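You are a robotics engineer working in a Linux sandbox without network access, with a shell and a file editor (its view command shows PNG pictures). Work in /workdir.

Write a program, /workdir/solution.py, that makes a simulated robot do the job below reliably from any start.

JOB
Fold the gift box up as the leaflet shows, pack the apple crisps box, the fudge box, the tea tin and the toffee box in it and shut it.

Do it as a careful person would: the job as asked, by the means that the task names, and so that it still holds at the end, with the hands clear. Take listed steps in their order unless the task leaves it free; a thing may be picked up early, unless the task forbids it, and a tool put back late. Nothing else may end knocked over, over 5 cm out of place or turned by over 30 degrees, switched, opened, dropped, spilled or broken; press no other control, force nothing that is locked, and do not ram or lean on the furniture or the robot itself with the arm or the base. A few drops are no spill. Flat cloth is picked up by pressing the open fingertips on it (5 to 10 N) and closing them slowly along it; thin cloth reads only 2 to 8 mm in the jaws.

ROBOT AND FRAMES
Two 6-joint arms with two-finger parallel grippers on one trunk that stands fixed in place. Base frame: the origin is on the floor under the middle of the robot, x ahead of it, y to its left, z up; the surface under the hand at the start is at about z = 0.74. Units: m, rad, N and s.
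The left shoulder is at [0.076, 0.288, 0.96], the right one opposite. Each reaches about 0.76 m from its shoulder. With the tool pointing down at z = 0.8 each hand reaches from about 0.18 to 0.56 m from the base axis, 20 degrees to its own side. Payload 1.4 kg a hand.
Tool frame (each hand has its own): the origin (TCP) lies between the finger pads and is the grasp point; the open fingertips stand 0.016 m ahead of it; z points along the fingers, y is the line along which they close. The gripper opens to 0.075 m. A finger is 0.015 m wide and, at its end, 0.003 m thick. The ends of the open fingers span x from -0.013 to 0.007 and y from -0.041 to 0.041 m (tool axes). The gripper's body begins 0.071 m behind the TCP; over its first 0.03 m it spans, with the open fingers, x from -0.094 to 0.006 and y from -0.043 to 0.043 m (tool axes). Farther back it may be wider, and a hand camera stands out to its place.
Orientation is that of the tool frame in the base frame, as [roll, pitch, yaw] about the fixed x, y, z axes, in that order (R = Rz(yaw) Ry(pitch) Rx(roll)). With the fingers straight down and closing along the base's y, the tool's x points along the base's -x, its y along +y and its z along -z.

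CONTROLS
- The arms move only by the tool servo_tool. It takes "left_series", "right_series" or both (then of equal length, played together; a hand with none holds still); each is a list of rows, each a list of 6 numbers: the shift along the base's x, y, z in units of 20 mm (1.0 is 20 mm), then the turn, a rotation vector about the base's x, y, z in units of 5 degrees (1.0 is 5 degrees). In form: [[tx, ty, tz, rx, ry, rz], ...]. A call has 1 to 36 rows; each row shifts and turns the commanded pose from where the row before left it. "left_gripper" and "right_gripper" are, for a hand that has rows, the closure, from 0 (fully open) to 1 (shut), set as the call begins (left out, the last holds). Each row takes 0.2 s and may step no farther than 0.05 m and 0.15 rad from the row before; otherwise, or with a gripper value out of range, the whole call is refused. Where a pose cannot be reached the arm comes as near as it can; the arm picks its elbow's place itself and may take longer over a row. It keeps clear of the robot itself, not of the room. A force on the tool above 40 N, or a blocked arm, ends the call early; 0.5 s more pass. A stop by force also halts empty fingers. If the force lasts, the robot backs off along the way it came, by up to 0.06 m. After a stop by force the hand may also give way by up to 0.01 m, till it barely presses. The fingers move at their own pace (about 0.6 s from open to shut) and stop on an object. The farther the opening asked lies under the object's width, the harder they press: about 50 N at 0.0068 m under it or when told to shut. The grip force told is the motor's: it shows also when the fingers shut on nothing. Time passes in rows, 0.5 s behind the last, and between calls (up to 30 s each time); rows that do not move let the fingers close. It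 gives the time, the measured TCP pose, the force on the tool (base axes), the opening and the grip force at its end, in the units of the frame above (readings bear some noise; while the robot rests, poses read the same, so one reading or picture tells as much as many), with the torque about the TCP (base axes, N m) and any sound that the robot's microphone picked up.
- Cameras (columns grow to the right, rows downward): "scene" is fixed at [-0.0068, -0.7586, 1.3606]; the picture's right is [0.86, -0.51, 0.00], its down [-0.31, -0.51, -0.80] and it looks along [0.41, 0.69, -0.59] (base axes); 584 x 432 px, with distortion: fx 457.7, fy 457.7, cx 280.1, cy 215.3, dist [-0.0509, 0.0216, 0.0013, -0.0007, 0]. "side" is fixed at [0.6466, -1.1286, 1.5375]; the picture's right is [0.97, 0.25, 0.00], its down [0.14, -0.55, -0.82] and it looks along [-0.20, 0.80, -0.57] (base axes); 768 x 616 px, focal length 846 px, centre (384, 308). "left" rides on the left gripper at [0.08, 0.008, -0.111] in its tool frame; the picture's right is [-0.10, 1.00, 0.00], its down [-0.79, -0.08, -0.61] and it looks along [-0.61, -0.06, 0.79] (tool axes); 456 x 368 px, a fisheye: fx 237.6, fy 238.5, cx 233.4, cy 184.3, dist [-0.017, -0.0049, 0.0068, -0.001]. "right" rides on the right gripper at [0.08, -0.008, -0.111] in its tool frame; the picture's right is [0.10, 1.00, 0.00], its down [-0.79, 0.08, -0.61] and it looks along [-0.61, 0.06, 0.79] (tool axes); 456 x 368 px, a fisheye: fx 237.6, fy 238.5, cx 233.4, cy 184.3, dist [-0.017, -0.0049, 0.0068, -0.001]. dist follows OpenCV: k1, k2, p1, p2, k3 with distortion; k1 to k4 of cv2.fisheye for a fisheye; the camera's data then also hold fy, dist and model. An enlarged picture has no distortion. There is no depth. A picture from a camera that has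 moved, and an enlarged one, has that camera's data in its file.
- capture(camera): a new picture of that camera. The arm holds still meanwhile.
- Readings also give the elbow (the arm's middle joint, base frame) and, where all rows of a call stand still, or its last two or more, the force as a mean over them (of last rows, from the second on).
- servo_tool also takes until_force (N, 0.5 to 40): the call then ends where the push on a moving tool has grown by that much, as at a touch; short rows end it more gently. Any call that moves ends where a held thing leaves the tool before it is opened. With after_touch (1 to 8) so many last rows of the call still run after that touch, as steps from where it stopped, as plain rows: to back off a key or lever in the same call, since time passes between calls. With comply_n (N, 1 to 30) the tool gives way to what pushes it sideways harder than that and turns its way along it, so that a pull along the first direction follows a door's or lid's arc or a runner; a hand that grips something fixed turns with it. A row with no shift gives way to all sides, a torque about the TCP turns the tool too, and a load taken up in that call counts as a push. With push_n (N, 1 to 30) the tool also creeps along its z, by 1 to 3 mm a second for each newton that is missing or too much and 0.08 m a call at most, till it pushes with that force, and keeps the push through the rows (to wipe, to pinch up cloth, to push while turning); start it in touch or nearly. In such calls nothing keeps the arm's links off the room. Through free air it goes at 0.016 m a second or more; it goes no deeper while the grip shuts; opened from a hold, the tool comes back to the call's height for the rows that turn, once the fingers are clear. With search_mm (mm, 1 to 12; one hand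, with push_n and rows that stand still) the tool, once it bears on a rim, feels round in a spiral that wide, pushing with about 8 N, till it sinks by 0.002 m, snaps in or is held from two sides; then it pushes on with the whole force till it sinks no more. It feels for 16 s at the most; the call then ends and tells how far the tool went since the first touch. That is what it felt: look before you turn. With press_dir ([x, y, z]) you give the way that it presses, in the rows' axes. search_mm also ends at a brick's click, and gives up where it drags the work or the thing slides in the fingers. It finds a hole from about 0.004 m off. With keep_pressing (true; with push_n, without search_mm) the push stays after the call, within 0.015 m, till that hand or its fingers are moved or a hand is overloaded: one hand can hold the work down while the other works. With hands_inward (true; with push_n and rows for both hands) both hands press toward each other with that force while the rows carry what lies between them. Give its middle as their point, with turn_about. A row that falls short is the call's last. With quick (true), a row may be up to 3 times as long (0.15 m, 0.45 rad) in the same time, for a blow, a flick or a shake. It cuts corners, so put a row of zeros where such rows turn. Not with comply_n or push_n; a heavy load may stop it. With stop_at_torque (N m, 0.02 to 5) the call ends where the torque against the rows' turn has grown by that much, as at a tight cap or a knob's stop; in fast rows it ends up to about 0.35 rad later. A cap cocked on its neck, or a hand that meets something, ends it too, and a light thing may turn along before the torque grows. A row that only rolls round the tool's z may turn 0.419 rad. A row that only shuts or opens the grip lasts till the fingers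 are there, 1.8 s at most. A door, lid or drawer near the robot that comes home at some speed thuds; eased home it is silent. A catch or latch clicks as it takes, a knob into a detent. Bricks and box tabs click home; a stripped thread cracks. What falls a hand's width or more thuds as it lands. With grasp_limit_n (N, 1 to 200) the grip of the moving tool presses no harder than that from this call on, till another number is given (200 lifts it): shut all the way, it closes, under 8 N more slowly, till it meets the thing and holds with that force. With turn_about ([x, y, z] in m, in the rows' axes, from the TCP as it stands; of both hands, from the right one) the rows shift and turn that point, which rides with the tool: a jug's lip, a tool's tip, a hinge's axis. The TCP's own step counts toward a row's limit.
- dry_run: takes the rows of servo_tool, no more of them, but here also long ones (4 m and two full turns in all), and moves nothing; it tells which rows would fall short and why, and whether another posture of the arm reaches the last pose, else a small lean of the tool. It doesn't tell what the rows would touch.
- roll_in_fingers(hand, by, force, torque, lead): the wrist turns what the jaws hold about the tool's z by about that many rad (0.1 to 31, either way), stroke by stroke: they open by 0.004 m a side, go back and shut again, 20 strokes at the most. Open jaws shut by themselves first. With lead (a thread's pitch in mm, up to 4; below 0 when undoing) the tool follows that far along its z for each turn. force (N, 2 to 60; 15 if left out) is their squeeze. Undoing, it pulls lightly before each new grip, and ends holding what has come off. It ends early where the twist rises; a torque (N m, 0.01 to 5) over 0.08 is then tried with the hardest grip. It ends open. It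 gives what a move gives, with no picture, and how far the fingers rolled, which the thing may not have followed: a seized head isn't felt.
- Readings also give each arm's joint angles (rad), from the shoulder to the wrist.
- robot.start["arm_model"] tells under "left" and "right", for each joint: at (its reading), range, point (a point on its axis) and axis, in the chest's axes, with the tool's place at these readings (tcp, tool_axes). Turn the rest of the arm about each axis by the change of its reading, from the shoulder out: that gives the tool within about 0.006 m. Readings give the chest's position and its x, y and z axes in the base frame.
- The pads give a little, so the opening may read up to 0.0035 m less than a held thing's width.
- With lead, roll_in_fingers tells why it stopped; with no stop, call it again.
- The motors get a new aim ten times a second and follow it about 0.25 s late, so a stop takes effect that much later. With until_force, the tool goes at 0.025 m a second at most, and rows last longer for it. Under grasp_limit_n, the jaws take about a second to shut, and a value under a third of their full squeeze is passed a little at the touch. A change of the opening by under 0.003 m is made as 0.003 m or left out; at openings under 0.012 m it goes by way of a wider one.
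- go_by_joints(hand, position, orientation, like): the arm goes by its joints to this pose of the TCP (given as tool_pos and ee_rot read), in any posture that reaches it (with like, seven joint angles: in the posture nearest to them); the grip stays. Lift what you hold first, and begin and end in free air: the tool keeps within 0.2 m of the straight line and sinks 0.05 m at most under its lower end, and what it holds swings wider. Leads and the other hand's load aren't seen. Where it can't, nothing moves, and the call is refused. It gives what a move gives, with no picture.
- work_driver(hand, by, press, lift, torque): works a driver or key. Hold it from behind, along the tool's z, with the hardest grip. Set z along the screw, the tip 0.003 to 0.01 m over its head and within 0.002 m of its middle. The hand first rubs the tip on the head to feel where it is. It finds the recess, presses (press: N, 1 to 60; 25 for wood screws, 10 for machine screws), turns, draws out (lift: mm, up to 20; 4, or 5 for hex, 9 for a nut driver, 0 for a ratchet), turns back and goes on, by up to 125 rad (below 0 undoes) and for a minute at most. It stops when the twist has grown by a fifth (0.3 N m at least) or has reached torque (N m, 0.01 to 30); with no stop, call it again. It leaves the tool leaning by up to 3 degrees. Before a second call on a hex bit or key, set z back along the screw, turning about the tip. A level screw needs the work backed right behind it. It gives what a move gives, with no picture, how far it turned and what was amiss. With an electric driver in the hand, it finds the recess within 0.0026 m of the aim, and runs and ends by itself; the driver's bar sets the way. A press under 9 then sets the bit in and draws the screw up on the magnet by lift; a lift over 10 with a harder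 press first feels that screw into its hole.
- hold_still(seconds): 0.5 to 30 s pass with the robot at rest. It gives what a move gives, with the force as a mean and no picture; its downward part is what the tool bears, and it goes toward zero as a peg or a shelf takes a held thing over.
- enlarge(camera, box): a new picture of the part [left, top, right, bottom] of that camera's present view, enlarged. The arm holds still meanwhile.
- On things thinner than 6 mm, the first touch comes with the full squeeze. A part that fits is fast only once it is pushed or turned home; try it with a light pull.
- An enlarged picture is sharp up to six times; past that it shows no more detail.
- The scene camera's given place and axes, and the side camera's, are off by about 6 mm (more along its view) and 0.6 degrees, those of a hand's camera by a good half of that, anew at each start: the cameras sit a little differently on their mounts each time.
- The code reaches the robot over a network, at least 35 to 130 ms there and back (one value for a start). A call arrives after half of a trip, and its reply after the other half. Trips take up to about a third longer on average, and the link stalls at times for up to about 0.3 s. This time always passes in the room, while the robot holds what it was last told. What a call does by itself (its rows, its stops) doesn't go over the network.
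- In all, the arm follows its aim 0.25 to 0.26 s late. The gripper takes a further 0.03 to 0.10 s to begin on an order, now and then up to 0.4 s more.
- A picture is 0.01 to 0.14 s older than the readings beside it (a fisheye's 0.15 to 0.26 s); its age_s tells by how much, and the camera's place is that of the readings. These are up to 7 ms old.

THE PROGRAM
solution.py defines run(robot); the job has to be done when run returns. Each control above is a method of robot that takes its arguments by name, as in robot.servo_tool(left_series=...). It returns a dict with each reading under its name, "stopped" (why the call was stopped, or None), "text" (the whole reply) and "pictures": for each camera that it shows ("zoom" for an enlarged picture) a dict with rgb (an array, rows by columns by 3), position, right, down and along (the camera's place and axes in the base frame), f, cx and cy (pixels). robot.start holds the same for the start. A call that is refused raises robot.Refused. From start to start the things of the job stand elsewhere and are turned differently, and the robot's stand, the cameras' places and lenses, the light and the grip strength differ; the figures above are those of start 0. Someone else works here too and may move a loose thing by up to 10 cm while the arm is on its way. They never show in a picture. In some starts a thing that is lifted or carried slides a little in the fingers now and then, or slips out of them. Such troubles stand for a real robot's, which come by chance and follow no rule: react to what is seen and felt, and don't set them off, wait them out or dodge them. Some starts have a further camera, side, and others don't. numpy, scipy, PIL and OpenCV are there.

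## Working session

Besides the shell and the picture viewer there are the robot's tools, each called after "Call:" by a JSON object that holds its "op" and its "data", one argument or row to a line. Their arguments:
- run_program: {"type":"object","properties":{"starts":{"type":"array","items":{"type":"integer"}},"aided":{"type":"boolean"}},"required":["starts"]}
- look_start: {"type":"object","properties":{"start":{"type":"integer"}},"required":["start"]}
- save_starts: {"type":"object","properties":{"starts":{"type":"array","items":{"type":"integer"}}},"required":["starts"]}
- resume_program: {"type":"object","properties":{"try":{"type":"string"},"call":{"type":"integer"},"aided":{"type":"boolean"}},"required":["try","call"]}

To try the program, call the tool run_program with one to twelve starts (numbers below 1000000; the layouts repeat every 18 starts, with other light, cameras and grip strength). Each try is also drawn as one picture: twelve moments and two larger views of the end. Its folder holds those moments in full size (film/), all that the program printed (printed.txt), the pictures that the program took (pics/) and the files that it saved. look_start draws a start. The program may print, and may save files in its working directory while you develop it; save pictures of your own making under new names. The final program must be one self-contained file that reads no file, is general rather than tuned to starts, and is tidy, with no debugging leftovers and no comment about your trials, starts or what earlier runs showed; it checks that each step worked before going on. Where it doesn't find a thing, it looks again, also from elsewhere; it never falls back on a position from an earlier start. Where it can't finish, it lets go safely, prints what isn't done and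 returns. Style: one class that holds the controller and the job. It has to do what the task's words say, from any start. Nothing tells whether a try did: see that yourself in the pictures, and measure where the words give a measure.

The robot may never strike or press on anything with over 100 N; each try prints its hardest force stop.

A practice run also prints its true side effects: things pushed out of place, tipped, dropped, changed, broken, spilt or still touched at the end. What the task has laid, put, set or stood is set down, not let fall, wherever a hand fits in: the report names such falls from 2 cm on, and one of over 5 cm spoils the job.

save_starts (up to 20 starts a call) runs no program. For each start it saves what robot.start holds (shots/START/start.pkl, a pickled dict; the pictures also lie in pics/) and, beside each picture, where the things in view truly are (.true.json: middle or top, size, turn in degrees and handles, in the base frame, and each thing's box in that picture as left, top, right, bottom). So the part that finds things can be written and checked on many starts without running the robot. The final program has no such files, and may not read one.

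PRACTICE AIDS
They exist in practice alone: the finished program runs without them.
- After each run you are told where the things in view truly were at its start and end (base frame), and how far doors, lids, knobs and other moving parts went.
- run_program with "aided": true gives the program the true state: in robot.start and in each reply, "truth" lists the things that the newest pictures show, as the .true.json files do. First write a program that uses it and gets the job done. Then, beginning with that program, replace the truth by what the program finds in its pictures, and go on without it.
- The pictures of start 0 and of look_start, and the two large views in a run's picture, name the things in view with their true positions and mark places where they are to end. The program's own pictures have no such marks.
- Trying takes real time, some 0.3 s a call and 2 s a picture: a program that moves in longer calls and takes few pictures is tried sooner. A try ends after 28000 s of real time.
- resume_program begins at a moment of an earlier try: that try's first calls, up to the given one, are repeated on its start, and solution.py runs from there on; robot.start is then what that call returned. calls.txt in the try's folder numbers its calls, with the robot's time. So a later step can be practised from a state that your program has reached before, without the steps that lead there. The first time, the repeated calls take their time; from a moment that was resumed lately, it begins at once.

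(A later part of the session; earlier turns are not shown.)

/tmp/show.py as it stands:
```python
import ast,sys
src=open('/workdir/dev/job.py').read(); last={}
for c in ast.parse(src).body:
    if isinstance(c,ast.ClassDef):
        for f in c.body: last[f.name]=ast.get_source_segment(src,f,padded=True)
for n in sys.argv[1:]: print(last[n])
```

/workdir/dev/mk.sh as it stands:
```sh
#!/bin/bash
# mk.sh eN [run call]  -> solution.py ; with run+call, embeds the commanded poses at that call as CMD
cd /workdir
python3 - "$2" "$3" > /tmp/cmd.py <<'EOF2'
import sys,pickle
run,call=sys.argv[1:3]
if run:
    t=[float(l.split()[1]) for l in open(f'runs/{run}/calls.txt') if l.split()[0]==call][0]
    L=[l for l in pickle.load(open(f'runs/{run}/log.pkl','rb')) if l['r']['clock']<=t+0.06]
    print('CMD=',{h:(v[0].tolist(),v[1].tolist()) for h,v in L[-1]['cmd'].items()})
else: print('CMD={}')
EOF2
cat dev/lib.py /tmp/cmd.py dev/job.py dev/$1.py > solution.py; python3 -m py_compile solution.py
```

```bash
cd /workdir && cat src/p4_items.py src/p5_walls.py
```

```text
    # ---------------------------------------------------------------- the items

    def hand_for(self, name):
        place = np.r_[self.items[name][:2], 0]
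        return 'left' if place[1] + self.local(place)[1] > 0 else 'right'

    def grasp(self, hand, name):
        """The most upright pose in reach that has the jaws round an item's long sides, and how awkward it is."""
        x, y, heading = self.items[name]
        inward = np.degrees(np.arctan2(y - SHOULDER[hand][1], x)) - 30 * SIDE[hand]
        options = itertools.product((0, 180), (0, -15, 15, -28, 28), range(-56, 57, 8), range(-36, 37, 9), (0, -16, 16))
        costs = {(flip + twist, back, left, along): abs(back) / 45 + (twist / 20) ** 2 + (left / 12) ** 2
                 + abs(along) / 20 + 0.05 * (1 - cos(heading + flip - inward))
                 for flip, twist, back, left, along in options}
        for (twist, back, left, along), cost in sorted(costs.items(), key=lambda option: option[1]):
            tip = np.r_[[x, y] + arc(heading) * along, max(9, ITEMS[name][0][2] - 16 - 18 * abs(sin(left)))]
            pose = tip, turn(Z, heading + twist) @ tilt(0, back, left)
            if (tip + HULL @ pose[1].T)[HULL[:, 2] < 0, 2].min() > 10 and self.room(hand, pose).min() > 0:
                return pose, cost
        raise RuntimeError('the %s is out of reach' % name)

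    def pick(self, hand, name):
        """Close in on an item by sight, grip it and lift it. Returns the hand's pose in the item's frame."""
        near = False
        for _ in range(12):
            expected = self.items[name]
            self.approach(hand, backed(self.grasp(hand, name)[0], 45 if near else 120), FULL_GAP, height=45)
            misfit = self.sight(name, [self.look(hand)])
            if not near and misfit > 0.14:
                self.scout(name)
            if not (near and misfit < 0.08 and np.linalg.norm((self.items[name] - expected)[:2]) < 15):
                near = misfit < 0.1
                continue
            pose = self.grasp(hand, name)[0]
            self.move(hand, [backed(pose, 35)] * 2)
            self.settle(hand, pose)
            self.grip(hand, 0, rows=7, squeeze=ITEM_SQUEEZE)
            if self.holds(hand, name) and self.sight(name, [self.look(hand)]) < 0.14:
                tip, tool = self.pose(hand)
                heading = turn(Z, self.items[name][2])
                offset = heading.T @ (tip - np.r_[self.items[name][:2], 0])
                if abs(offset[0]) < 22 and offset[2] < pose[0][2] + 8:
                    self.travel(hand, backed(pose, -45 / pose[1][2, 2]))
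                    return offset * [1, 0, 1], heading.T @ tool
            self.grip(hand, FULL_GAP)
            self.move(hand, [backed(pose, 60)])
            near = False
        raise RuntimeError('the %s could not be picked up' % name)

    def holds(self, hand, name):
        return -5 < self.gap(hand) - ITEMS[name][0][1] < 13

    def park(self, name):
        """Set an item down at the side, clear of the folding and easy to take again."""
        for _ in range(4):
            hand = self.hand_for(name)
            if abs(self.items[name][1]) > 420 and self.grasp(hand, name)[1] < 0.3:
                return
            offset, tool = self.pick(hand, name)
            rim = self.placed(self.frames(self.box, self.folds), RIM_HALF, RIM)[:, :2]
            others = np.array([place[:2] for other, place in self.items.items() if other != name])
            options = []
            for x in np.arange(max(300, self.first_place[0] - 60), 521, 15):
                for y, heading in itertools.product((445, 475), (-55, -30, 0, 125, 150, 180)):
                    place = np.array([x, y * SIDE[hand], heading * SIDE[hand]])
                    pose = np.r_[place[:2], 0] + turn(Z, place[2]) @ offset, turn(Z, place[2]) @ tool
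                    space = min(np.linalg.norm(rim - place[:2], axis=1).min() + 30,
                                np.linalg.norm(others - place[:2], axis=1).min(), 105)
                    strain = max(0, -self.room(hand, pose).min())
                    options.append((x / 50 + y / 100 - space + 300 * strain + cos(2 * heading), place, pose))
            _, place, pose = min(options, key=lambda option: option[0])
            self.travel(hand, shifted(pose, Z * 45))
            if self.holds(hand, name):
                self.move(hand, [shifted(pose, Z * 10), shifted(pose, -Z), shifted(pose, -Z)])
                self.grip(hand, FULL_GAP)
                self.items[name] = place
            self.travel(hand, backed(self.aim(hand), 110), gap=FULL_GAP)
            if self.sight(name, [self.look(hand)]) > 0.1:
                self.scout(name)
        self.require(abs(self.items[name][1]) > 400, 'the %s could not be set aside' % name)

    def clear_table(self):
        for hand, side in SIDE.items():
            names = [name for name in ITEMS if self.hand_for(name) == hand]
            for name in sorted(names, key=lambda name: np.linalg.norm(self.items[name][:2] - [400, 450 * side])):
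                self.park(name)
            self.rest(hand)

    # ---------------------------------------------------------------- holding the box

    def within_reach(self, hand, point, body, back, left=0):
        """The orientation, leant toward the robot by as much as it takes to reach the point."""
        while back > -36 and self.room(hand, self.at(point, tilt(body, back, left)))[12] < 0.05:
            back -= 3
        return tilt(body, back, left)

    def hold(self, hand, point, orientation, force=(0, 0, -15), look=True):
        """Press the shut fingertips on the card."""
        self.approach(hand, backed(self.at(point, orientation), 125), FULL_GAP if look else 0)
        if look:
            self.locate(hand)
        pose = self.at(point, orientation)
        way = [backed(pose, 125), backed(pose, 10), pose, pose]
        self.move(hand, way + [self.loaded(hand, pose, force)] * 3, 0, squeeze=200)

    def unhold(self, hand):
        pose = self.pose(hand)
        self.move(hand, [pose, pose, backed(pose, 110)])

    # ---------------------------------------------------------------- back ears and back wall

    def crease_back_ear(self, hand):
        """Lift a flat ear by the friction of one pad on its edge, get under it and lay it right over."""
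        side, holder = SIDE[hand], OTHER[hand]
        hinge, out = np.array([87, EAR_CREASE * side, 0]), Y * side
        spot = [85, -55 * side, 4]
        self.hold(holder, spot, self.within_reach(holder, spot, 0, -10, -24 * side), look=False)
        tool = self.within_reach(hand, hinge + out * 40, 0, -8, 9 * side)
        pad = fingertip(tool, out, 45)
        self.approach(hand, self.at(hinge + out * 68 + Z * 110, tool, pad), FULL_GAP)
        self.locate(hand)

        def push(angle, radius, inward=0, onward=0, down=0):
            along, across = out * cos(angle) + Z * sin(angle), Z * cos(angle) - out * sin(angle)
            return self.press(hand, hinge + radius * along, tool, onward * across - inward * along - Z * down, pad)

        self.move(hand, [shifted(push(0, 68), Z * 12)] * 2, 45, step=25)
        self.move(hand, [push(2, 68)] + [push(0, 68, down=6)] * 2 + [push(0, 58, down=3)] * 2
                  + [push(0, EAR_LENGTH, force, down=3.5) for force in (1.7, 3.3, 5, 5)])
        self.move(hand, [push(angle, EAR_LENGTH, 4, 1.5) for angle in range(0, 57, 4)], step=6)
        #D self.peek('ear up')
        self.move(hand, [push(50, 62), push(30, 77), push(3, 71), push(5, EAR_LENGTH)], step=12)
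        way = [push(angle, np.interp(angle, [0, 45], [EAR_LENGTH, 42]), 0, 0.5 + angle / 80)
               for angle in range(10, 161, 6)]
        self.move(hand, way + [push(168, 40, 0, 4)] + [push(171, 40, 0, 7)] * 3, step=10)
        #D self.peek('ear over')
        self.move(hand, [shifted(push(angle, 48), self.axes() @ out * 5) for angle in range(165, 60, -12)]
                  + [push(45, 90), push(60, 125)], step=20)
        self.folds['back ear', side] = 90
        self.unhold(holder)
        self.rest(holder)
        #D self.peek('ear free')

    def ear_pose(self, hand, wall, lean, aside=0):
        """The jaws round the hand's own back ear, with the back wall at that angle."""
        u, z = 34 * arc(wall) + 35 * arc(wall + 90)
        return self.at(BACK_CREASE + [u, (EAR_CREASE + aside) * SIDE[hand], z], tilt(0, lean))

    def take_ear(self, hand, lean):
        """Pinch the back ear, so that the wall turns as the tool does. Returns whether the ear is in the jaws."""
        self.approach(hand, backed(self.ear_pose(hand, self.folds.get('back', 0), lean), 90), FULL_GAP, height=110)
        self.locate(hand, loose=['back'] if self.folds.get('back') else [])
        wall = self.folds.get('back', 0)
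        pose = self.ear_pose(hand, wall, lean)
        self.move(hand, [backed(pose, 35)] * 2, 40, step=25)
        self.settle(hand, pose)
        if 1.3 < self.grip(hand, 0, rows=4, squeeze=200) < 5:
            self.ears[hand] = wall, lean
            return True
        self.move(hand, [pose, pose, backed(pose, 70)], 40)
        return False

    def swing(self, hand, goal, place=None, press=4):
        """Turn the back wall by the pinched ear, and meanwhile slide the box to another place."""
        (start, lean), origin = self.ears[hand], self.box
        shift = np.zeros(3) if place is None else place - origin
        count = int(max(abs(goal - start) / 4, np.linalg.norm(shift[:2]) / 9, abs(shift[2]) / 2.5)) + 2
        way = []
        for share, force in [(share, min(press, 4)) for share in np.linspace(0, 1, count)] + [(1, press)] * 2:
            wall, self.box = start + (goal - start) * share, origin + shift * share
            pose = self.ear_pose(hand, wall, lean + start - wall)
            moment = (0.25 - force * (BACK_CREASE - self.local(pose[0]))[0] / 1000) * (goal > start and force <= 4)
            way.append(self.loaded(hand, pose, -Z * force, -Y * moment))
        self.require(self.move(hand, way), 'the back wall did not turn')
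        self.ears[hand], self.folds['back'] = (goal, lean + start - goal), goal
        self.require(self.gap(hand) > 1.3, 'the back ear slipped out of the fingers')

    def leave_ear(self, hand):
        pose = self.ear_pose(hand, *self.ears.pop(hand))
        self.move(hand, [pose, pose], step=20)
        self.grip(hand, 30, rows=1)
        self.move(hand, [shifted(backed(pose, 40), Z * 10), shifted(backed(pose, 45), [0, 40 * SIDE[hand], 50])], step=20)

    def ear_lean(self, hand):
        """The farthest lean toward the lid at which the hand can take its ear, clear of the wing."""
        wall = self.folds.get('back', 0)
        lean = min(24, 42 - 0.85 * wall)
        while lean > -30 and self.room(hand, self.ear_pose(hand, wall, lean)).min() < 0.02:
            lean -= 3
        return lean

    def stand_back_ear(self, hand):
        for _ in range(3):
            self.crease_back_ear(hand)
            if self.take_ear(hand, min(-8, self.ear_lean(hand))):
                return
        raise RuntimeError('a back ear could not be lifted')

    def back_ears(self):
        """Stand both back ears up, and by the first of them pull the blank straight in front of the robot."""
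        def strain(hand):
            return max(np.linalg.norm((self.world([87, v * SIDE[hand], 0]) - SHOULDER[who])[:2])
                       for who, v in ((hand, 150), (OTHER[hand], -50)))

        first = min(SIDE, key=strain)
        self.stand_back_ear(first)
        self.swing(first, 0, np.array([self.first_place[0] - 15, 0, 0]), press=1)
        self.leave_ear(first)
        self.locate(first)
        self.rest(first)
        self.stand_back_ear(OTHER[first])
        self.leave_ear(OTHER[first])

    def raise_wall(self, hand, goal, place, press=4):
        """Bring the back wall up by its ears, hand over hand. Returns the hand that holds it."""
        while True:
            lean = self.ear_lean(hand)
            self.require(self.take_ear(hand, lean) or self.take_ear(hand, lean), 'a back ear was missed')
            if OTHER[hand] in self.ears:
                self.leave_ear(OTHER[hand])
            wall = min(goal, self.folds.get('back', 0) + lean + 44)
            self.swing(hand, wall, place, press if wall == goal else 4)
            #D self.peek('stroke')
            if wall == goal:
                return hand
            hand = OTHER[hand]

    def back_wall(self):
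        """Crease the back wall. As the lid rises it clears the leaflet, and the box moves out from the robot."""
        x = min(self.first_place[0] + 140, 420)
        hand = self.raise_wall('left', 93, np.array([x, -10, np.interp(x, [385, 420], [-10, -20])]))
        self.rest(OTHER[hand], height=130)
        self.swing(hand, 60)
        self.leave_ear(hand)
        self.folds['back'] = 42
        self.locate(hand, loose=['back'])
        self.rest(hand, height=130)
        self.require(self.folds['back'] > 30, 'the back wall did not stay up')

    # ---------------------------------------------------------------- front wall and front ears

    def straddle(self, span, left):
        """Stand the right hand's open fingers on either side of the front wall. Returns their poses under load."""
        def pose(angle, on_far, on_near, gap=span - 2):
            tool = turn(Y, angle) @ tilt(90, 0, left)
            moment = np.cross(turn(Y, angle) @ X * -gap / 1000, -Z * on_near)
            return self.press('right', [span - 123.5, -57, CARD - 7 * sin(left)], tool, -Z * (on_far + on_near),
                              fingertip(tool, X, gap), moment)

        self.approach('right', shifted(pose(-2.3, 0, 0, FULL_GAP), Z * 110), FULL_GAP, height=110)
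        self.locate('right')
        self.settle('right', shifted(pose(-2.3, 0, 0, FULL_GAP), Z * 8))
        return pose

    def front_wall(self):
        """Pry the front wall off the table, pinch it upright and lay it over so that it will stand."""
        for _ in range(4):
            pose = self.straddle(67, 0)
            self.move('right', [pose(-2.3, 13 * share, 12 * share, FULL_GAP) for share in (0.2, 0.5, 1, 1)])
            self.move('right', [pose(-2.3, 13, 12)] * 3, 0, squeeze=20)
            self.move('right', [pose(angle, 21, -1) for angle in np.linspace(-2, 42, 12)])
            #D self.peek('pried')
            self.grip('right', FULL_GAP, rows=1)
            self.move('right', [shifted(pose(42, 0, 0, FULL_GAP), Z * lift) for lift in (2, 45)], step=20)
            self.folds['front'] = 22
            pose = self.straddle(65, -20)
            self.move('right', [pose(-2.3, force, 0, FULL_GAP) for force in (2, 6, 10, 10)])
            for gap in (60, 50, 40, 28, 16, 4):
                self.move('right', [pose(-2, 8, 0, gap)] * 2, max(gap - 8, 0), squeeze=45)
            #D self.peek('pinched')
            if 1.3 < self.gap('right') < 5:
                break
            self.unhold('right')
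            self.folds['front'] = 10
        else:
            raise RuntimeError('the front wall could not be lifted')
        self.folds['front'] = 86
        self.box[:2] += self.axes()[:2, 0] * (self.tip('right') - FRONT_CREASE)[0]
        self.hold('left', [16, 2, 4], tilt(-55, 9, 35), (-3, 0, -22), look=False)
        self.overfold()
        self.unhold('left')
        self.rest('left')

    def overfold(self):
        hinge, tool = FRONT_CREASE - Y * 62, tilt(105, -22, -25)
        pad = fingertip(tool, -X, 28)

        def push(angle, force):
            along, onward = Z * sin(angle) - X * cos(angle), Z * cos(angle) + X * sin(angle)
            return self.press('right', hinge + 45 * along - 2 * onward, tool, force * onward, pad)

        self.move('right', [self.press('right', hinge + 45 * share * (Z * sin(80) - X * cos(80)) - 2 * X,
                                       tilt(90 + 15 * share, -22 * share, -25), 4 * X, pad)
                            for share in np.linspace(0.1, 1, 5)], 28, step=12)
        self.move('right', [push(angle, np.interp(angle, [120, 136, 168], [4.5, 5, 9])) for angle in range(88, 169, 8)]
                  + [push(176, 12)] + [push(176, 16)] * 3)
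        #D self.peek('overfolded')
        self.move('right', [push(angle, max(0, angle - 95) / 7) for angle in range(170, 79, -10)]
                  + [self.at(hinge + shift, tool, pad) for shift in ([-18, 0, 50], [-22, 0, 90])], step=20)
        self.folds.update({('front ear', side): -34 for side in (1, -1)})
        self.rest('right')
        #D self.peek('front wall')

    def tuck_front_ear(self, hand):
        """Sweep the ear round with one finger and squeeze it on to the front wall."""
        side, holder = SIDE[hand], OTHER[hand]

        def push(angle, gap, force=1):
            tool = tilt(-90 * side, np.interp(angle, [-55, 30], [12, 0]), 22 * side)
            point = [-65 + 38 * sin(angle) - 4 * max(0, cos(angle)), side * (EAR_CREASE + 38 * cos(angle)), 46]
            onward = X * cos(angle) - Y * side * sin(angle)
            return self.press(hand, point, tool, force * (angle < 125) * onward, fingertip(tool, X, gap) - 9 * X)

        spot = [10, -50 * side, 4]
        self.hold(holder, spot, self.within_reach(holder, spot, 0, -8, -22 * side))
        for _ in range(3):
            self.approach(hand, shifted(push(-55, 45, 0), Z * 80), FULL_GAP)
            self.locate(hand, loose=['front', ('front ear', side)])
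            self.move(hand, [shifted(push(-55, 45, 0), Z * 40)] * 2, 45, step=25)
            self.move(hand, [push(-55, 45, 0)] * 2 + [push(angle, 45) for angle in range(-45, 106, 10)])
            self.move(hand, [push(120, 34), push(130, 34)], 34)
            self.move(hand, [push(150, 18), push(178, 3), push(178, 3)], 0, squeeze=200)
            doubled = 4.2 < self.gap(hand) < 12
            #D self.peek('tucked')
            self.move(hand, [shifted(push(130, 34, 0), Z * lift) for lift in (0, 20, 50)], 34)
            if doubled:
                break
        self.require(doubled, 'a front ear could not be folded in')
        self.folds['front ear', side] = 91
        self.rest(hand)
        self.unhold(holder)
        self.rest(holder)
        #D self.peek('ear free')

    def front_ears(self):
        for hand in SIDE:
            self.tuck_front_ear(hand)
```

```bash
cd /workdir && cat src/dev_base.py src/mk.sh; cat dev/kin.py | head -80
```

```text
# ======================================================================== DEV ONLY
import pickle, base64, traceback
STATE = None  # STATE_HERE


class Counter:
    def __init__(s, robot, n=0):
        s._r, s.n, s.start, s.Refused, s.log = robot, n, robot.start, robot.Refused, []

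    truth = []

    def __getattr__(s, name):
        def call(**k):
            s.n += 1
            try:
                r = getattr(s._r, name)(**k)
            except s.Refused as e:
                print('  !! refused', s.n, name, str(e)[:200])
                raise
            if r.get('stopped') or 'out of reach' in r['text']:
                print('  !! call', s.n, name, r.get('stopped'), [l[:260] for l in r['text'].split('\n') if 'out of reach' in l][:1])
            if 'truth' in r: s.truth = r['truth'] or s.truth
            s.log.append((s.n, name, {a: b for a, b in r.items() if a != 'pictures'}))
            return r
        return call


KEEP = 'errors scene_error command adrift box first_place folds items ears done gauge cams'.split()


class Dev(GiftBoxJob):
    verbose = True

    def __init__(s, robot):
        st = pickle.loads(base64.b64decode(STATE)) if STATE else {}
        super().__init__(Counter(robot, st.pop('n', 0)))
        s.gauge = None
        s.cams = {c: {k: (v.shape if k == 'rgb' else v) for k, v in p.items()} for c, p in robot.start['pictures'].items()}
        s.__dict__.update(st)

    def mark(s, tag):
        print('== %s  call %d  t=%.0f' % (tag, s.robot.n, s.reply['clock']))
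        pickle.dump(dict({k: getattr(s, k) for k in KEEP}, n=s.robot.n), open('state_%d.pkl' % s.robot.n, 'wb'))
        pickle.dump(s.robot.log, open('log.pkl', 'wb'))

    def truth(s, r=None):
        return {t['name'].replace('gift box ', ''): t for t in s.robot.truth}

    def true_box(s, T):
        b = T['gift box']
        p = np.array([b['centre'][0] * 1000, b['centre'][1] * 1000, (b['yaw'] + 270) % 360 - 180])
        if s.gauge is None:
            s.gauge = p.copy(), s.box.copy()
        a, e = s.gauge
        return np.r_[e[:2] + turn(Z, e[2] - a[2])[:2, :2] @ (p - a)[:2], p[2] + e[2] - a[2]]

    def angles(s, T):
        ab = lambda n: ''.join(w[0] for w in n.split()) if n != 'lid' else n
        return ' '.join('%s=%.0f' % (ab(k), t['now']) for k, t in T.items() if 'now' in t and abs(t['now']) > 1.5)

    def peek(s, tag='', at=(0, 0, 30), size=400):
        cam = 'side' if 'side' in s.cams else 'scene'
        c = s.cams[cam]
        d = (s.world(at) + TABLE) / 1000 - c['position']
        z = d @ c['along']
        H, W = c['rgb'][:2]
        x, y, w = c['cx'] + c['f'] * (d @ c['right']) / z, c['cy'] + c['f'] * (d @ c['down']) / z, c['f'] * size / 2000 / z
        r = s.robot.enlarge(camera=cam, box=[int(max(0, x - w)), int(max(0, y - w * H / W)), int(min(W, x + w)), int(min(H, y + w * H / W))])
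        T = s.truth(r)
        print('  [%d] %s: %s' % (s.robot.n, tag, s.angles(T)), *(['| true-est', np.round(s.true_box(T) - s.box, 1), 'tilt', T['gift box']['tilt']] if 'gift box' in T else []),
              'gaps %.1f %.1f' % (s.gap('left'), s.gap('right')))

    def tell(s, tag, hand, part=(0, 0, 0)):
        print('    %s %s tip' % (tag, hand[0]), np.round(s.tip(hand, part), 1), 'F', np.round(s.axes().T @ s.reply[hand + '_wrist_force'], 1), 'gap %.1f' % s.gap(hand))

    def survey(s):
        super().survey()
        s.gauge = None
        s.peek('surveyed')

    def adjust(s, views):
        m = super().adjust(views)
        print('  adjust', len(views), np.round(s.box, 1), np.round(m, 1))
        return m

    def align(s, views, box, spread, eye_spread, loose=()):
        f = super().align(views, box, spread, eye_spread, loose)
        if spread[0] > 1:
            sd = np.sqrt(np.diag(f[4]))
            print('  [%d] align' % s.robot.n, ''.join(v['camera'][0] for v in views), 'n', f[3], np.round(f[0], 1), 'moved', np.round(f[0] - s.box, 1), 'sd', np.round(sd[:3], 1),
                  ' '.join('%s=%.0f(%.0f)' % (k if type(k) is str else k[0] + '%+d' % k[1], f[1][k], e) for k, e in zip(loose, sd[3:])))
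            for v, e in zip(views, f[2]):
                im = np.ascontiguousarray(v['rgb'].copy())
                fr = s.frames(f[0], f[1])
                for pts, col in ((s.project(v, e, s.placed(fr, RIM_HALF, RIM))[::2], (255, 0, 255)), (s.edges(v, e, fr, 3)[3], (0, 255, 0))):
                    for q in pts:
                        if abs(q).max() < 2000:
                            cv2.circle(im, (int(q[0] + .5), int(q[1] + .5)), 0, col, -1)
                cv2.imwrite('fit_%03d_%s.png' % (s.robot.n, v['camera']), im[..., ::-1])
            pickle.dump(([{k: x for k, x in v.items() if k not in ('colour', 'light', 'tint')} for v in views], s.box, s.folds, loose), open('views_%03d.pkl' % s.robot.n, 'wb'))
            T = s.truth()
            if 'gift box' in T:
                print('       true-est', np.round(s.true_box(T) - f[0], 1), s.angles(T))
        return f

    def sight(s, name, views):
        m = super().sight(name, views)
        T = s.truth().get(name)
        print('  [%d] sight %s misfit %.3f' % (s.robot.n, name, m), np.round(s.items.get(name, 0)), *(['true', T['centre'], T['yaw'], T['tilt']] if T else []), 'gaps %.1f %.1f' % (s.gap('left'), s.gap('right')))
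        return m

    def go(s, *steps):
        try:
            for step in steps:
                name, *args = (step,) if type(step) is str else step
                getattr(s, name)(*args)
                s.mark(step)
        except Exception:
            print(traceback.format_exc()[-500:])
            pickle.dump(s.robot.log, open('log.pkl', 'wb'))
            s.peek('failed')

#!/bin/bash
# usage: mk.sh                     -> final solution.py
#        mk.sh "steps" [run call]  -> dev solution.py running these steps (python tuple text), optionally from a saved state
cd /workdir
cat src/p[0-9]*_*.py > build.py
python3 - "$@" <<'PY'
import sys,base64,ast,re
s=open('build.py').read(); a=sys.argv[1:]
if a:
    d=open('src/dev_base.py').read()
    if len(a)>1: d=d.replace('STATE = None','STATE = %r'%base64.b64encode(open(f'runs/{a[1]}/state_{a[2]}.pkl','rb').read()))
    s=re.sub(r'^(\s*)#D ',r'\1',s,flags=re.M)
    s+=d+open('src/dev_more.py').read()+'\n\ndef run(robot):\n    Dev(robot).go(%s)\n'%a[0]
else: s=re.sub(r'^\s*#D .*\n','',s,flags=re.M)
ast.parse(s); open('solution.py','w').write(s)
PY
python3 -m pyflakes build.py 2>/dev/null
"""kinematic dry run: no contact, no vision. usage: kin.py layout step..."""
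import sys,pickle,re,traceback; sys.path[:0]=['/workdir','/workdir/dev']
import numpy as np
from build import *
from lay import L
NAMES=['fing','fwide','palm','motor','cam','stick','W','J5','J5b','link4','fore']; RAD=np.array([8,8,10,29,17,10,35,42,30,35,35])
def cloud(h,pose,gap):
    seg=np.linspace; P,ax,(p,R)=GiftBoxJob.links(h,GiftBoxJob.solve(h,pose)[0]); t=lambda v:p+(np.array(v)-[0,0,16])@R.T; y=gap/2
    parts=[t(np.r_[seg([0,y,10],[0,y+12,-60],5),seg([0,-y,10],[0,-y-12,-60],5)]),t(np.r_[seg([-15,y+3,-15],[-80,y+12,-60],5),seg([-15,-y-3,-15],[-80,-y-12,-60],5)]),
      t([[x,y,-78] for x in(-83,-57,-31,-5) for y in(-32,0,32)]),t(seg([-44,0,-100],[-44,0,-150],3)),t([[80,y,z] for y in(-8,8) for z in(-111,-125)]),t(seg([0,0,-115],[60,0,-120],4)),
      [P[4]],seg(P[4],P[4]-ax[4]*60,3)[1:],seg(P[4],P[4]+ax[4]*30,2)[1:],seg(P[4],P[3],3)[1:],seg(P[3],P[2],8)[1:]]
    return np.concatenate(parts),np.concatenate([[i]*len(x) for i,x in enumerate(parts)])
class R:
    class Refused(Exception): pass
    def __init__(s,k):
        s.start=pickle.load(open(f'/workdir/shots/{k}/start.pkl','rb')); s.r={a:b for a,b in s.start.items() if a!='pictures'}; s.t=0; s.n=0
    def servo_tool(s,**k):
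        s.n+=1; j=s.job; n=max(len(k.get(h+'_series',[])) for h in SIDE); s.t+=n*.2+.5; worst=(999,); hit=(999,); low=0
        for h in SIDE:
            if h+'_gripper' in k: s.r[h+'_opening']=max((1-k[h+'_gripper'])*.075,s.card(h)/1000)
        where=' '.join(f.name+':%d'%f.lineno for f in traceback.extract_stack() if 'build' in f.filename and f.name not in('play','move','travel','grip'))
        for i in range(n):
            for h in SIDE:
                if h+'_series' in k:
                    row=np.array(k[h+'_series'][i])
                    if np.linalg.norm(row[:3])*20>50 or np.radians(np.linalg.norm(row[3:])*5)>.15: print('ROW TOO LONG',where,row.round(1))
                    s.r[h+'_tool_pos']=np.array(s.r[h+'_tool_pos'])+row[:3]*.02; s.r[h+'_ee_rot']=(Rotation.from_rotvec(np.radians(row[3:]*5))*Rotation.from_euler('xyz',s.r[h+'_ee_rot'])).as_euler('xyz')
            j.reply=s.r; C={h:cloud(h,j.reading(h),s.r[h+'_opening']*1000) for h in SIDE}
            (a,ia),(b,ib)=C.values(); d=np.linalg.norm(a[:,None]-b[None],axis=2)-RAD[ia][:,None]-RAD[ib][None]; x,y=np.unravel_index(d.argmin(),d.shape); worst=min(worst,(round(d.min()),NAMES[ia[x]],NAMES[ib[y]],i))
            if j.folds.get('back',0)>15 and 'swing' not in where:
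                pts=j.placed(j.frames(j.box,j.folds),RIM_HALF,RIM); sel=np.isin(RIM_HALF%len(PANELS),[3,4,5]); pts=pts[sel]
                for h in SIDE:
                    if h+'_series' in k:
                        a,ia=C[h]; d=np.linalg.norm(a[:,None]-pts[None],axis=2).min(1)-RAD[ia]; hit=min(hit,(round(d.min()),h,NAMES[ia[d.argmin()]],i))
            low=min([low]+[j.room(h,j.reading(h)).min() for h in SIDE])
        if worst[0]<s.lim: print('  arms',worst,where)
        if hit[0]<3: print('  lid',hit,where)
        if low<-.035: print('  room %.2f'%low,where)
        if j.leant[0]>s.lean: print('  leant %.0f'%j.leant[0],j.leant[1],where)
        j.leant=(0,''); return dict(s.r,stopped=None,text='click')
    def card(s,h):
        st=[f.name for f in traceback.extract_stack()]
        return 7 if 'tuck_front_ear' in st else 9 if 'latch' in st else 43 if 'pick' in st else 2.3
    def go_by_joints(s,**k): return dict(s.r,stopped=None,text='')
    lim=45; lean=7
class K(GiftBoxJob):
    leant=(0,'')
    def locate(s,*a,**k): s.robot.t+=.5
    def look(s,c): return None
    def sight(s,n,v): return .02
    def reachable(s,h,p):
        q=super().reachable(h,p); s.leant=max(s.leant,(np.degrees(np.linalg.norm(between(p[1],q[1]))),h)); return q
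def job(k):
    r=R(k); j=r.job=K(r); j.box=np.array(L[k][0])*[1000,1000,1]; j.first_place=j.box.copy(); j.items={n:np.array(t)*[1000,1000,1] for n,t in zip(ITEMS,L[k][1])}
    for h in SIDE: j.rest(h)
    return j
if __name__=='__main__':
    show=sys.argv[2].split(',')
    for k in map(int,sys.argv[1].split(',')):
        j=job(k); print('#### start',k,j.box)
        for st in ['clear_table','back_ears','back_wall','front_wall','front_ears','prepare_sides','roll_sides','pack_items','shut_lid']:
            j.robot.lim,j.robot.lean=(45,7) if st in show else (-99,999)
            getattr(j,st)()
            if st in show: print('==',st,j.robot.n,'t=%.0f'%j.robot.t,j.box.round())
            if st==show[-1]: break
```

```bash
cd /workdir && python3 /tmp/show.py clamp seat_front follow side W raise_in_grip funnel latch hold_side let_go; sed -n '/^def run/,$p' runs/078_start0/solution.py
```

```text
    def clamp(s,h,lean=-30,N=14):
        g=SIDE[h]; R=tilt(0,back=lean); P=np.array([-0.5,100*g,13.])
        s.via(h,[s.pose(P+[0,2*g,0],R)]*2+[s.pose(P,R)],grip=0.7); s.grip(h,1,n=5,grasp_limit_n=N)
        s.via(h,[s.push(h,P,R,[0,0,-5])]*2); s.tell('clamp',h); print(s.r[h+'_opening'],s.r[h+'_grip_force'])
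    def seat_front(s,h,fw=82):
        g=SIDE[h]; R=tilt(0,back=-32); P=np.array([-61.5-32*cos(fw)+34*sin(fw),100*g,1.5+32*sin(fw)+34*cos(fw)])
        s.via(h,[s.pose(s.tip(h),tilt(0,back=-36))]*2,step=0.02); s.grip(h,0.7,n=1); s.via(h,[s.pose(P,R)]*2,step=0.012); s.grip(h,1,n=3,grasp_limit_n=200); H=s.pose(P,R); s.look('front ear')
        for a,f,M in((6,4,0.2),(92-fw,6,0.45),(94-fw,8,0.7)):
            s.via(h,[s.bear(h,s.turned(H,[-61.5,0,1.5],[0,1,0],a),[0,0,-f],[0,M,0])]*3); s.tell('turn',h); s.look(a); print([s.T[k]['centre'] for k in('right back ear','right front ear')],s.tip(OTHER[h]))
        o=OTHER[h]; s.grip(o,1,n=2,grasp_limit_n=200); s.via(o,[s.push(o,s.tip(o),tilt(0,back=-30),[0,0,-10])]*2)
        T=s.turned(H,[-61.5,0,1.5],[0,1,0],92-fw); s.via(h,[T]*2,step=0.02); s.grip(h,0.7,n=1); s.via(h,[(T[0]+0.07*UP,T[1])],step=0.02)
    def follow(s,o):
        p=s.meas(o); p=p[0]+p[1][:,2]*0.016
        if o in s.anchor: s.o=s.o+np.r_[(p-s.anchor[o])[:2],0]
        s.anchor={o:p}
    def side(s,h,U=-20,back=-18,top=113):
        g=SIDE[h]; o=OTHER[h]; H=s.meas(o); s.anchor={}; s.follow(o); L=lambda t:(s.look(t,(0,120*g,30),0.3),print('   op',s.r[h+'_opening'],s.r[h+'_grip_force'],np.round(s.o,4)))
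        T=lambda a:s.bear(o,s.turned(H,[0,-105*g,0],[g,0,0],a),[0,0,-10],[g*a*0.02,0,0]); hinge=np.array([103,1.5])
        def W(p,lean,y=0,F=(0,0),M=0,U=U,back=back):
            at=np.array([6,y*np.sign(tilt(0)[1,1])*g,16.]); return s.bear(h,s.pose([U,p[0]*g,p[1]],tilt(0,back,lean*g),at),[0,F[0]*g,F[1]],[M*g,0,0],at)
        E=lambda a:hinge+130.5*ev(a)+2*ev(a-90)-20*ev(36)
        p,R=W([258,12],54,28); s.above(h,s.Q.T@(p-s.o)*1000,s.Q.T@R,np.zeros(3),grip=1-56/75,clear=70)
        s.play({o:[T(a) for a in(0,2,4,6,7,7)],h:s.line(s.cmd[h],W([258,12],54,28))}); s.via(h,[W([217,12],54,28)],step=0.012); L('under')
        s.play({o:[T(a) for a in(6,5,4,3,2,1,0)],h:[W(E(a),54,28,ev(a+90)*(a-12)/7) for a in np.linspace(13,20,7)]})
        s.via(h,[W(E(a),54,28,1.4*ev(a+90)) for a in(24,28,32,36)],step=0.015); L('36'); s.follow(o)
        K=lambda a,f,d,N=0,M=0,y=0:W(hinge+63.3*ev(a)+d*ev(f),90-f,y,(0,-N),M)
        s.via(h,[K(36,36,30,0,0,11),K(36,36,-1,0,0,4),K(36,36,-1,0,0,0)],step=0.012,grip=1-20/75); s.grip(h,1,n=3,grasp_limit_n=200); L('pinch')
        way=((32,50,1),(26,62,2),(20,72,3),(14,82,3),(8,90,3),(3,96,4),(0,103,6),(0,top,8),(0,top,8))
        s.via(h,[K(a,f,1.5,N,0.3) for a,f,N in way],step=0.012); L('kink')
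        s.via(h,[K(3,top-12,2,2),K(10,88,2),K(15,78,2)],step=0.012); s.follow(o); s.via(h,[K(15,78,2),K(15,78,80)],grip=0.3,step=0.02); L('free')
        r0=30; a0=15; s0=55; C=lambda a,f,d=2.5:hinge+63.3*ev(a)+r0*ev(a+f)+d*ev(a+f-90); V=lambda p,l,gap,F=(0,0):W(p,l,-gap/2,F,U=-12,back=-20)
        P=C(a0,s0,20); s.via(h,[V(P+[10,50],35,40),V(P,35,40)],step=0.02,grip=1-40/75)
        s.via(h,[V(C(a,s0+20),35,40,2.5*ev(a+s0+100)*min(1,(a-a0+10)/30)) for a in range(a0-7,87,6)],step=0.015); L('up'); s.follow(o)
        B=lambda f,r:np.array([96.2,64.8])+r*ev(90+f)+2.5*ev(f)
        for f,r,l,F in((110,28,30,(0,-4)),(130,35,22,(0,-3.5)),(150,43,10,(0,-3)),(162,46,2,(0,-1))):
            p=B(f,r); gap=(104.5-p[0])/cos(l); s.via(h,[V(p,l,gap,F)]*2,grip=1-gap/75,step=0.015) or s.via(h,[V(p,l,gap,F)]*2); L('f%d'%f)
        s.follow(o); palm=np.array([6,0,-67.]); R=tilt(0,back=-47); P=np.array([28,99.7*g,24.]); Q=P+R@(palm-MID)
        s.via(h,[s.pose(P-[0,7*g,0],R)]*2)
        s.via(h,[s.pose(P-[0,3*g,0],R)]+[s.pose(P,R)]*5,grip=1-8.4/75) or s.via(h,[s.pose(P,R)]*3,grip=1-8.4/75); L('shut')
        for f,z in((5,69),(9,68),(13,67),(16,66)):
            s.via(h,[s.push(h,[Q[0],Q[1],z],tilt(0,back=-47-max(0,f-10)*0.6),[1,0,-f],palm)]*3); t=s.r['text']; s.tell('palm',h,palm); L(f)
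            if 'click' in t: break
        s.via(h,[s.pose(P,R)]*3); s.grip(h,0.6); L('open')
    def W(s,h,p,lean,y=0,F=(0,0),M=0,U=-20,back=-18):
        g=SIDE[h]; at=np.array([6,y*np.sign(tilt(0)[1,1])*g,16.]); return s.bear(h,s.pose([U,p[0]*g,p[1]],tilt(0,back,lean*g),at),[0,F[0]*g,F[1]],[M*g,0,0],at)
    def raise_in_grip(s,h,top=113):
        hinge=np.array([103,1.5]); K=lambda a,f,d,F=(0,0),M=0:s.W(h,hinge+63.3*ev(a)+d*ev(f),90-f,0,F,M)
        s.via(h,[K(3,top-12,2,(0,-2))]+[K(a,np.interp(a,[10,90],[92,106]),2,2.5*ev(a+90)*min(1,a/25)) for a in(10,20,30,40,50,60,70,80,90,92,92)],step=0.015); s.L('raised',h)
        s.via(h,[K(a,f,2) for a,f in((80,106),(65,104),(50,100))],step=0.015); s.follow(OTHER[h]); s.via(h,[K(50,100,2),K(50,100,80)],grip=0.5,step=0.02); s.L('free',h)
    def funnel(s,h,a0=35):
        g=SIDE[h]; o=OTHER[h]; hinge=np.array([103,1.5]); O=lambda a,r,l,gap,F=0,out=0:s.W(h,hinge+r*ev(a)+2*ev(a-90)+out,l,gap/2,F*ev(a+90),U=-12,back=-20)
        s.via(h,[O(a0,55,50,58,0,np.array([75,60]))]*2,step=0.025,grip=1-58/75); s.sync(h); s.via(h,[O(a0,55,50,58,0,np.array([70,0]))]*2,step=0.025); s.L('ready',h); s.via(h,[O(a0,55,50,58,1),O(45,55,50,58,2)],step=0.012); s.L('45',h)
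        for a,r,l,gap in((60,55,42,50),(75,54,35,45),(90,50,32,42)):
            s.via(h,[O(a,r,l,gap,3)]*2,step=0.012,grip=1-gap/75); s.L(a,h)
        s.follow(o); V=lambda p,l,gap,F=(0,0):s.W(h,p,l,-gap/2,F,U=-12,back=-20); B=lambda f,r:np.array([96.2,64.8])+r*ev(90+f)+2.5*ev(f)
        for f,r,l,F in((110,28,30,(0,-4)),(130,35,22,(0,-3.5)),(150,43,10,(0,-3)),(162,46,2,(0,-1))):
            p=B(f,r); gap=(104.5-p[0])/cos(l); s.via(h,[V(p,l,gap,F)]*2,grip=1-gap/75,step=0.015) or s.via(h,[V(p,l,gap,F)]*2); s.L('f%d'%f,h)
    def latch(s,h):
        g=SIDE[h]; s.follow(OTHER[h]); palm=np.array([6,0,-67.]); R=tilt(0,back=-47); P=np.array([28,99.7*g,24.]); Q=P+R@(palm-MID)
        s.via(h,[s.pose(P-[0,7*g,0],R)]*2)
        s.via(h,[s.pose(P-[0,3*g,0],R)]+[s.pose(P,R)]*5,grip=1-8.4/75) or s.via(h,[s.pose(P,R)]*3,grip=1-8.4/75); s.L('shut',h)
        for f,z in((5,69),(9,68),(13,67),(16,66)):
            s.via(h,[s.push(h,[Q[0],Q[1],z],tilt(0,back=-47-max(0,f-10)*0.6),[1,0,-f],palm)]*3); t=s.r['text']; s.tell('palm',h,palm); s.L(f,h)
            if 'click' in t: break
        s.via(h,[s.pose(P,R)]*3); s.grip(h,0.6); s.L('open',h)
    def hold_side(s,h):
        g=SIDE[h]; R=tilt(0,back=-30); P=np.array([-2,99.7*g,22.])
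        s.via(h,[s.pose(P+8*UP,R),s.pose(P,R),s.pose(P,R)],grip=0.6); s.grip(h,1,n=4,grasp_limit_n=200); s.via(h,[s.push(h,s.tip(h),R,[0,0,-8])]*2)
    def let_go(s,h):
        P=s.tip(h); R=tilt(0,back=-30); s.via(h,[s.pose(P,R)]*2); s.grip(h,0.6,n=2); s.via(h,[s.pose(P+[-10,0,70],R)],step=0.02)
def run(robot,cal=CAL0):
    s=Job(robot,cal); s.resume(.383,-.047,7); s.anchor={}; s.follow('left'); s.funnel('right'); s.dump(); s.latch('right'); s.dump()
```

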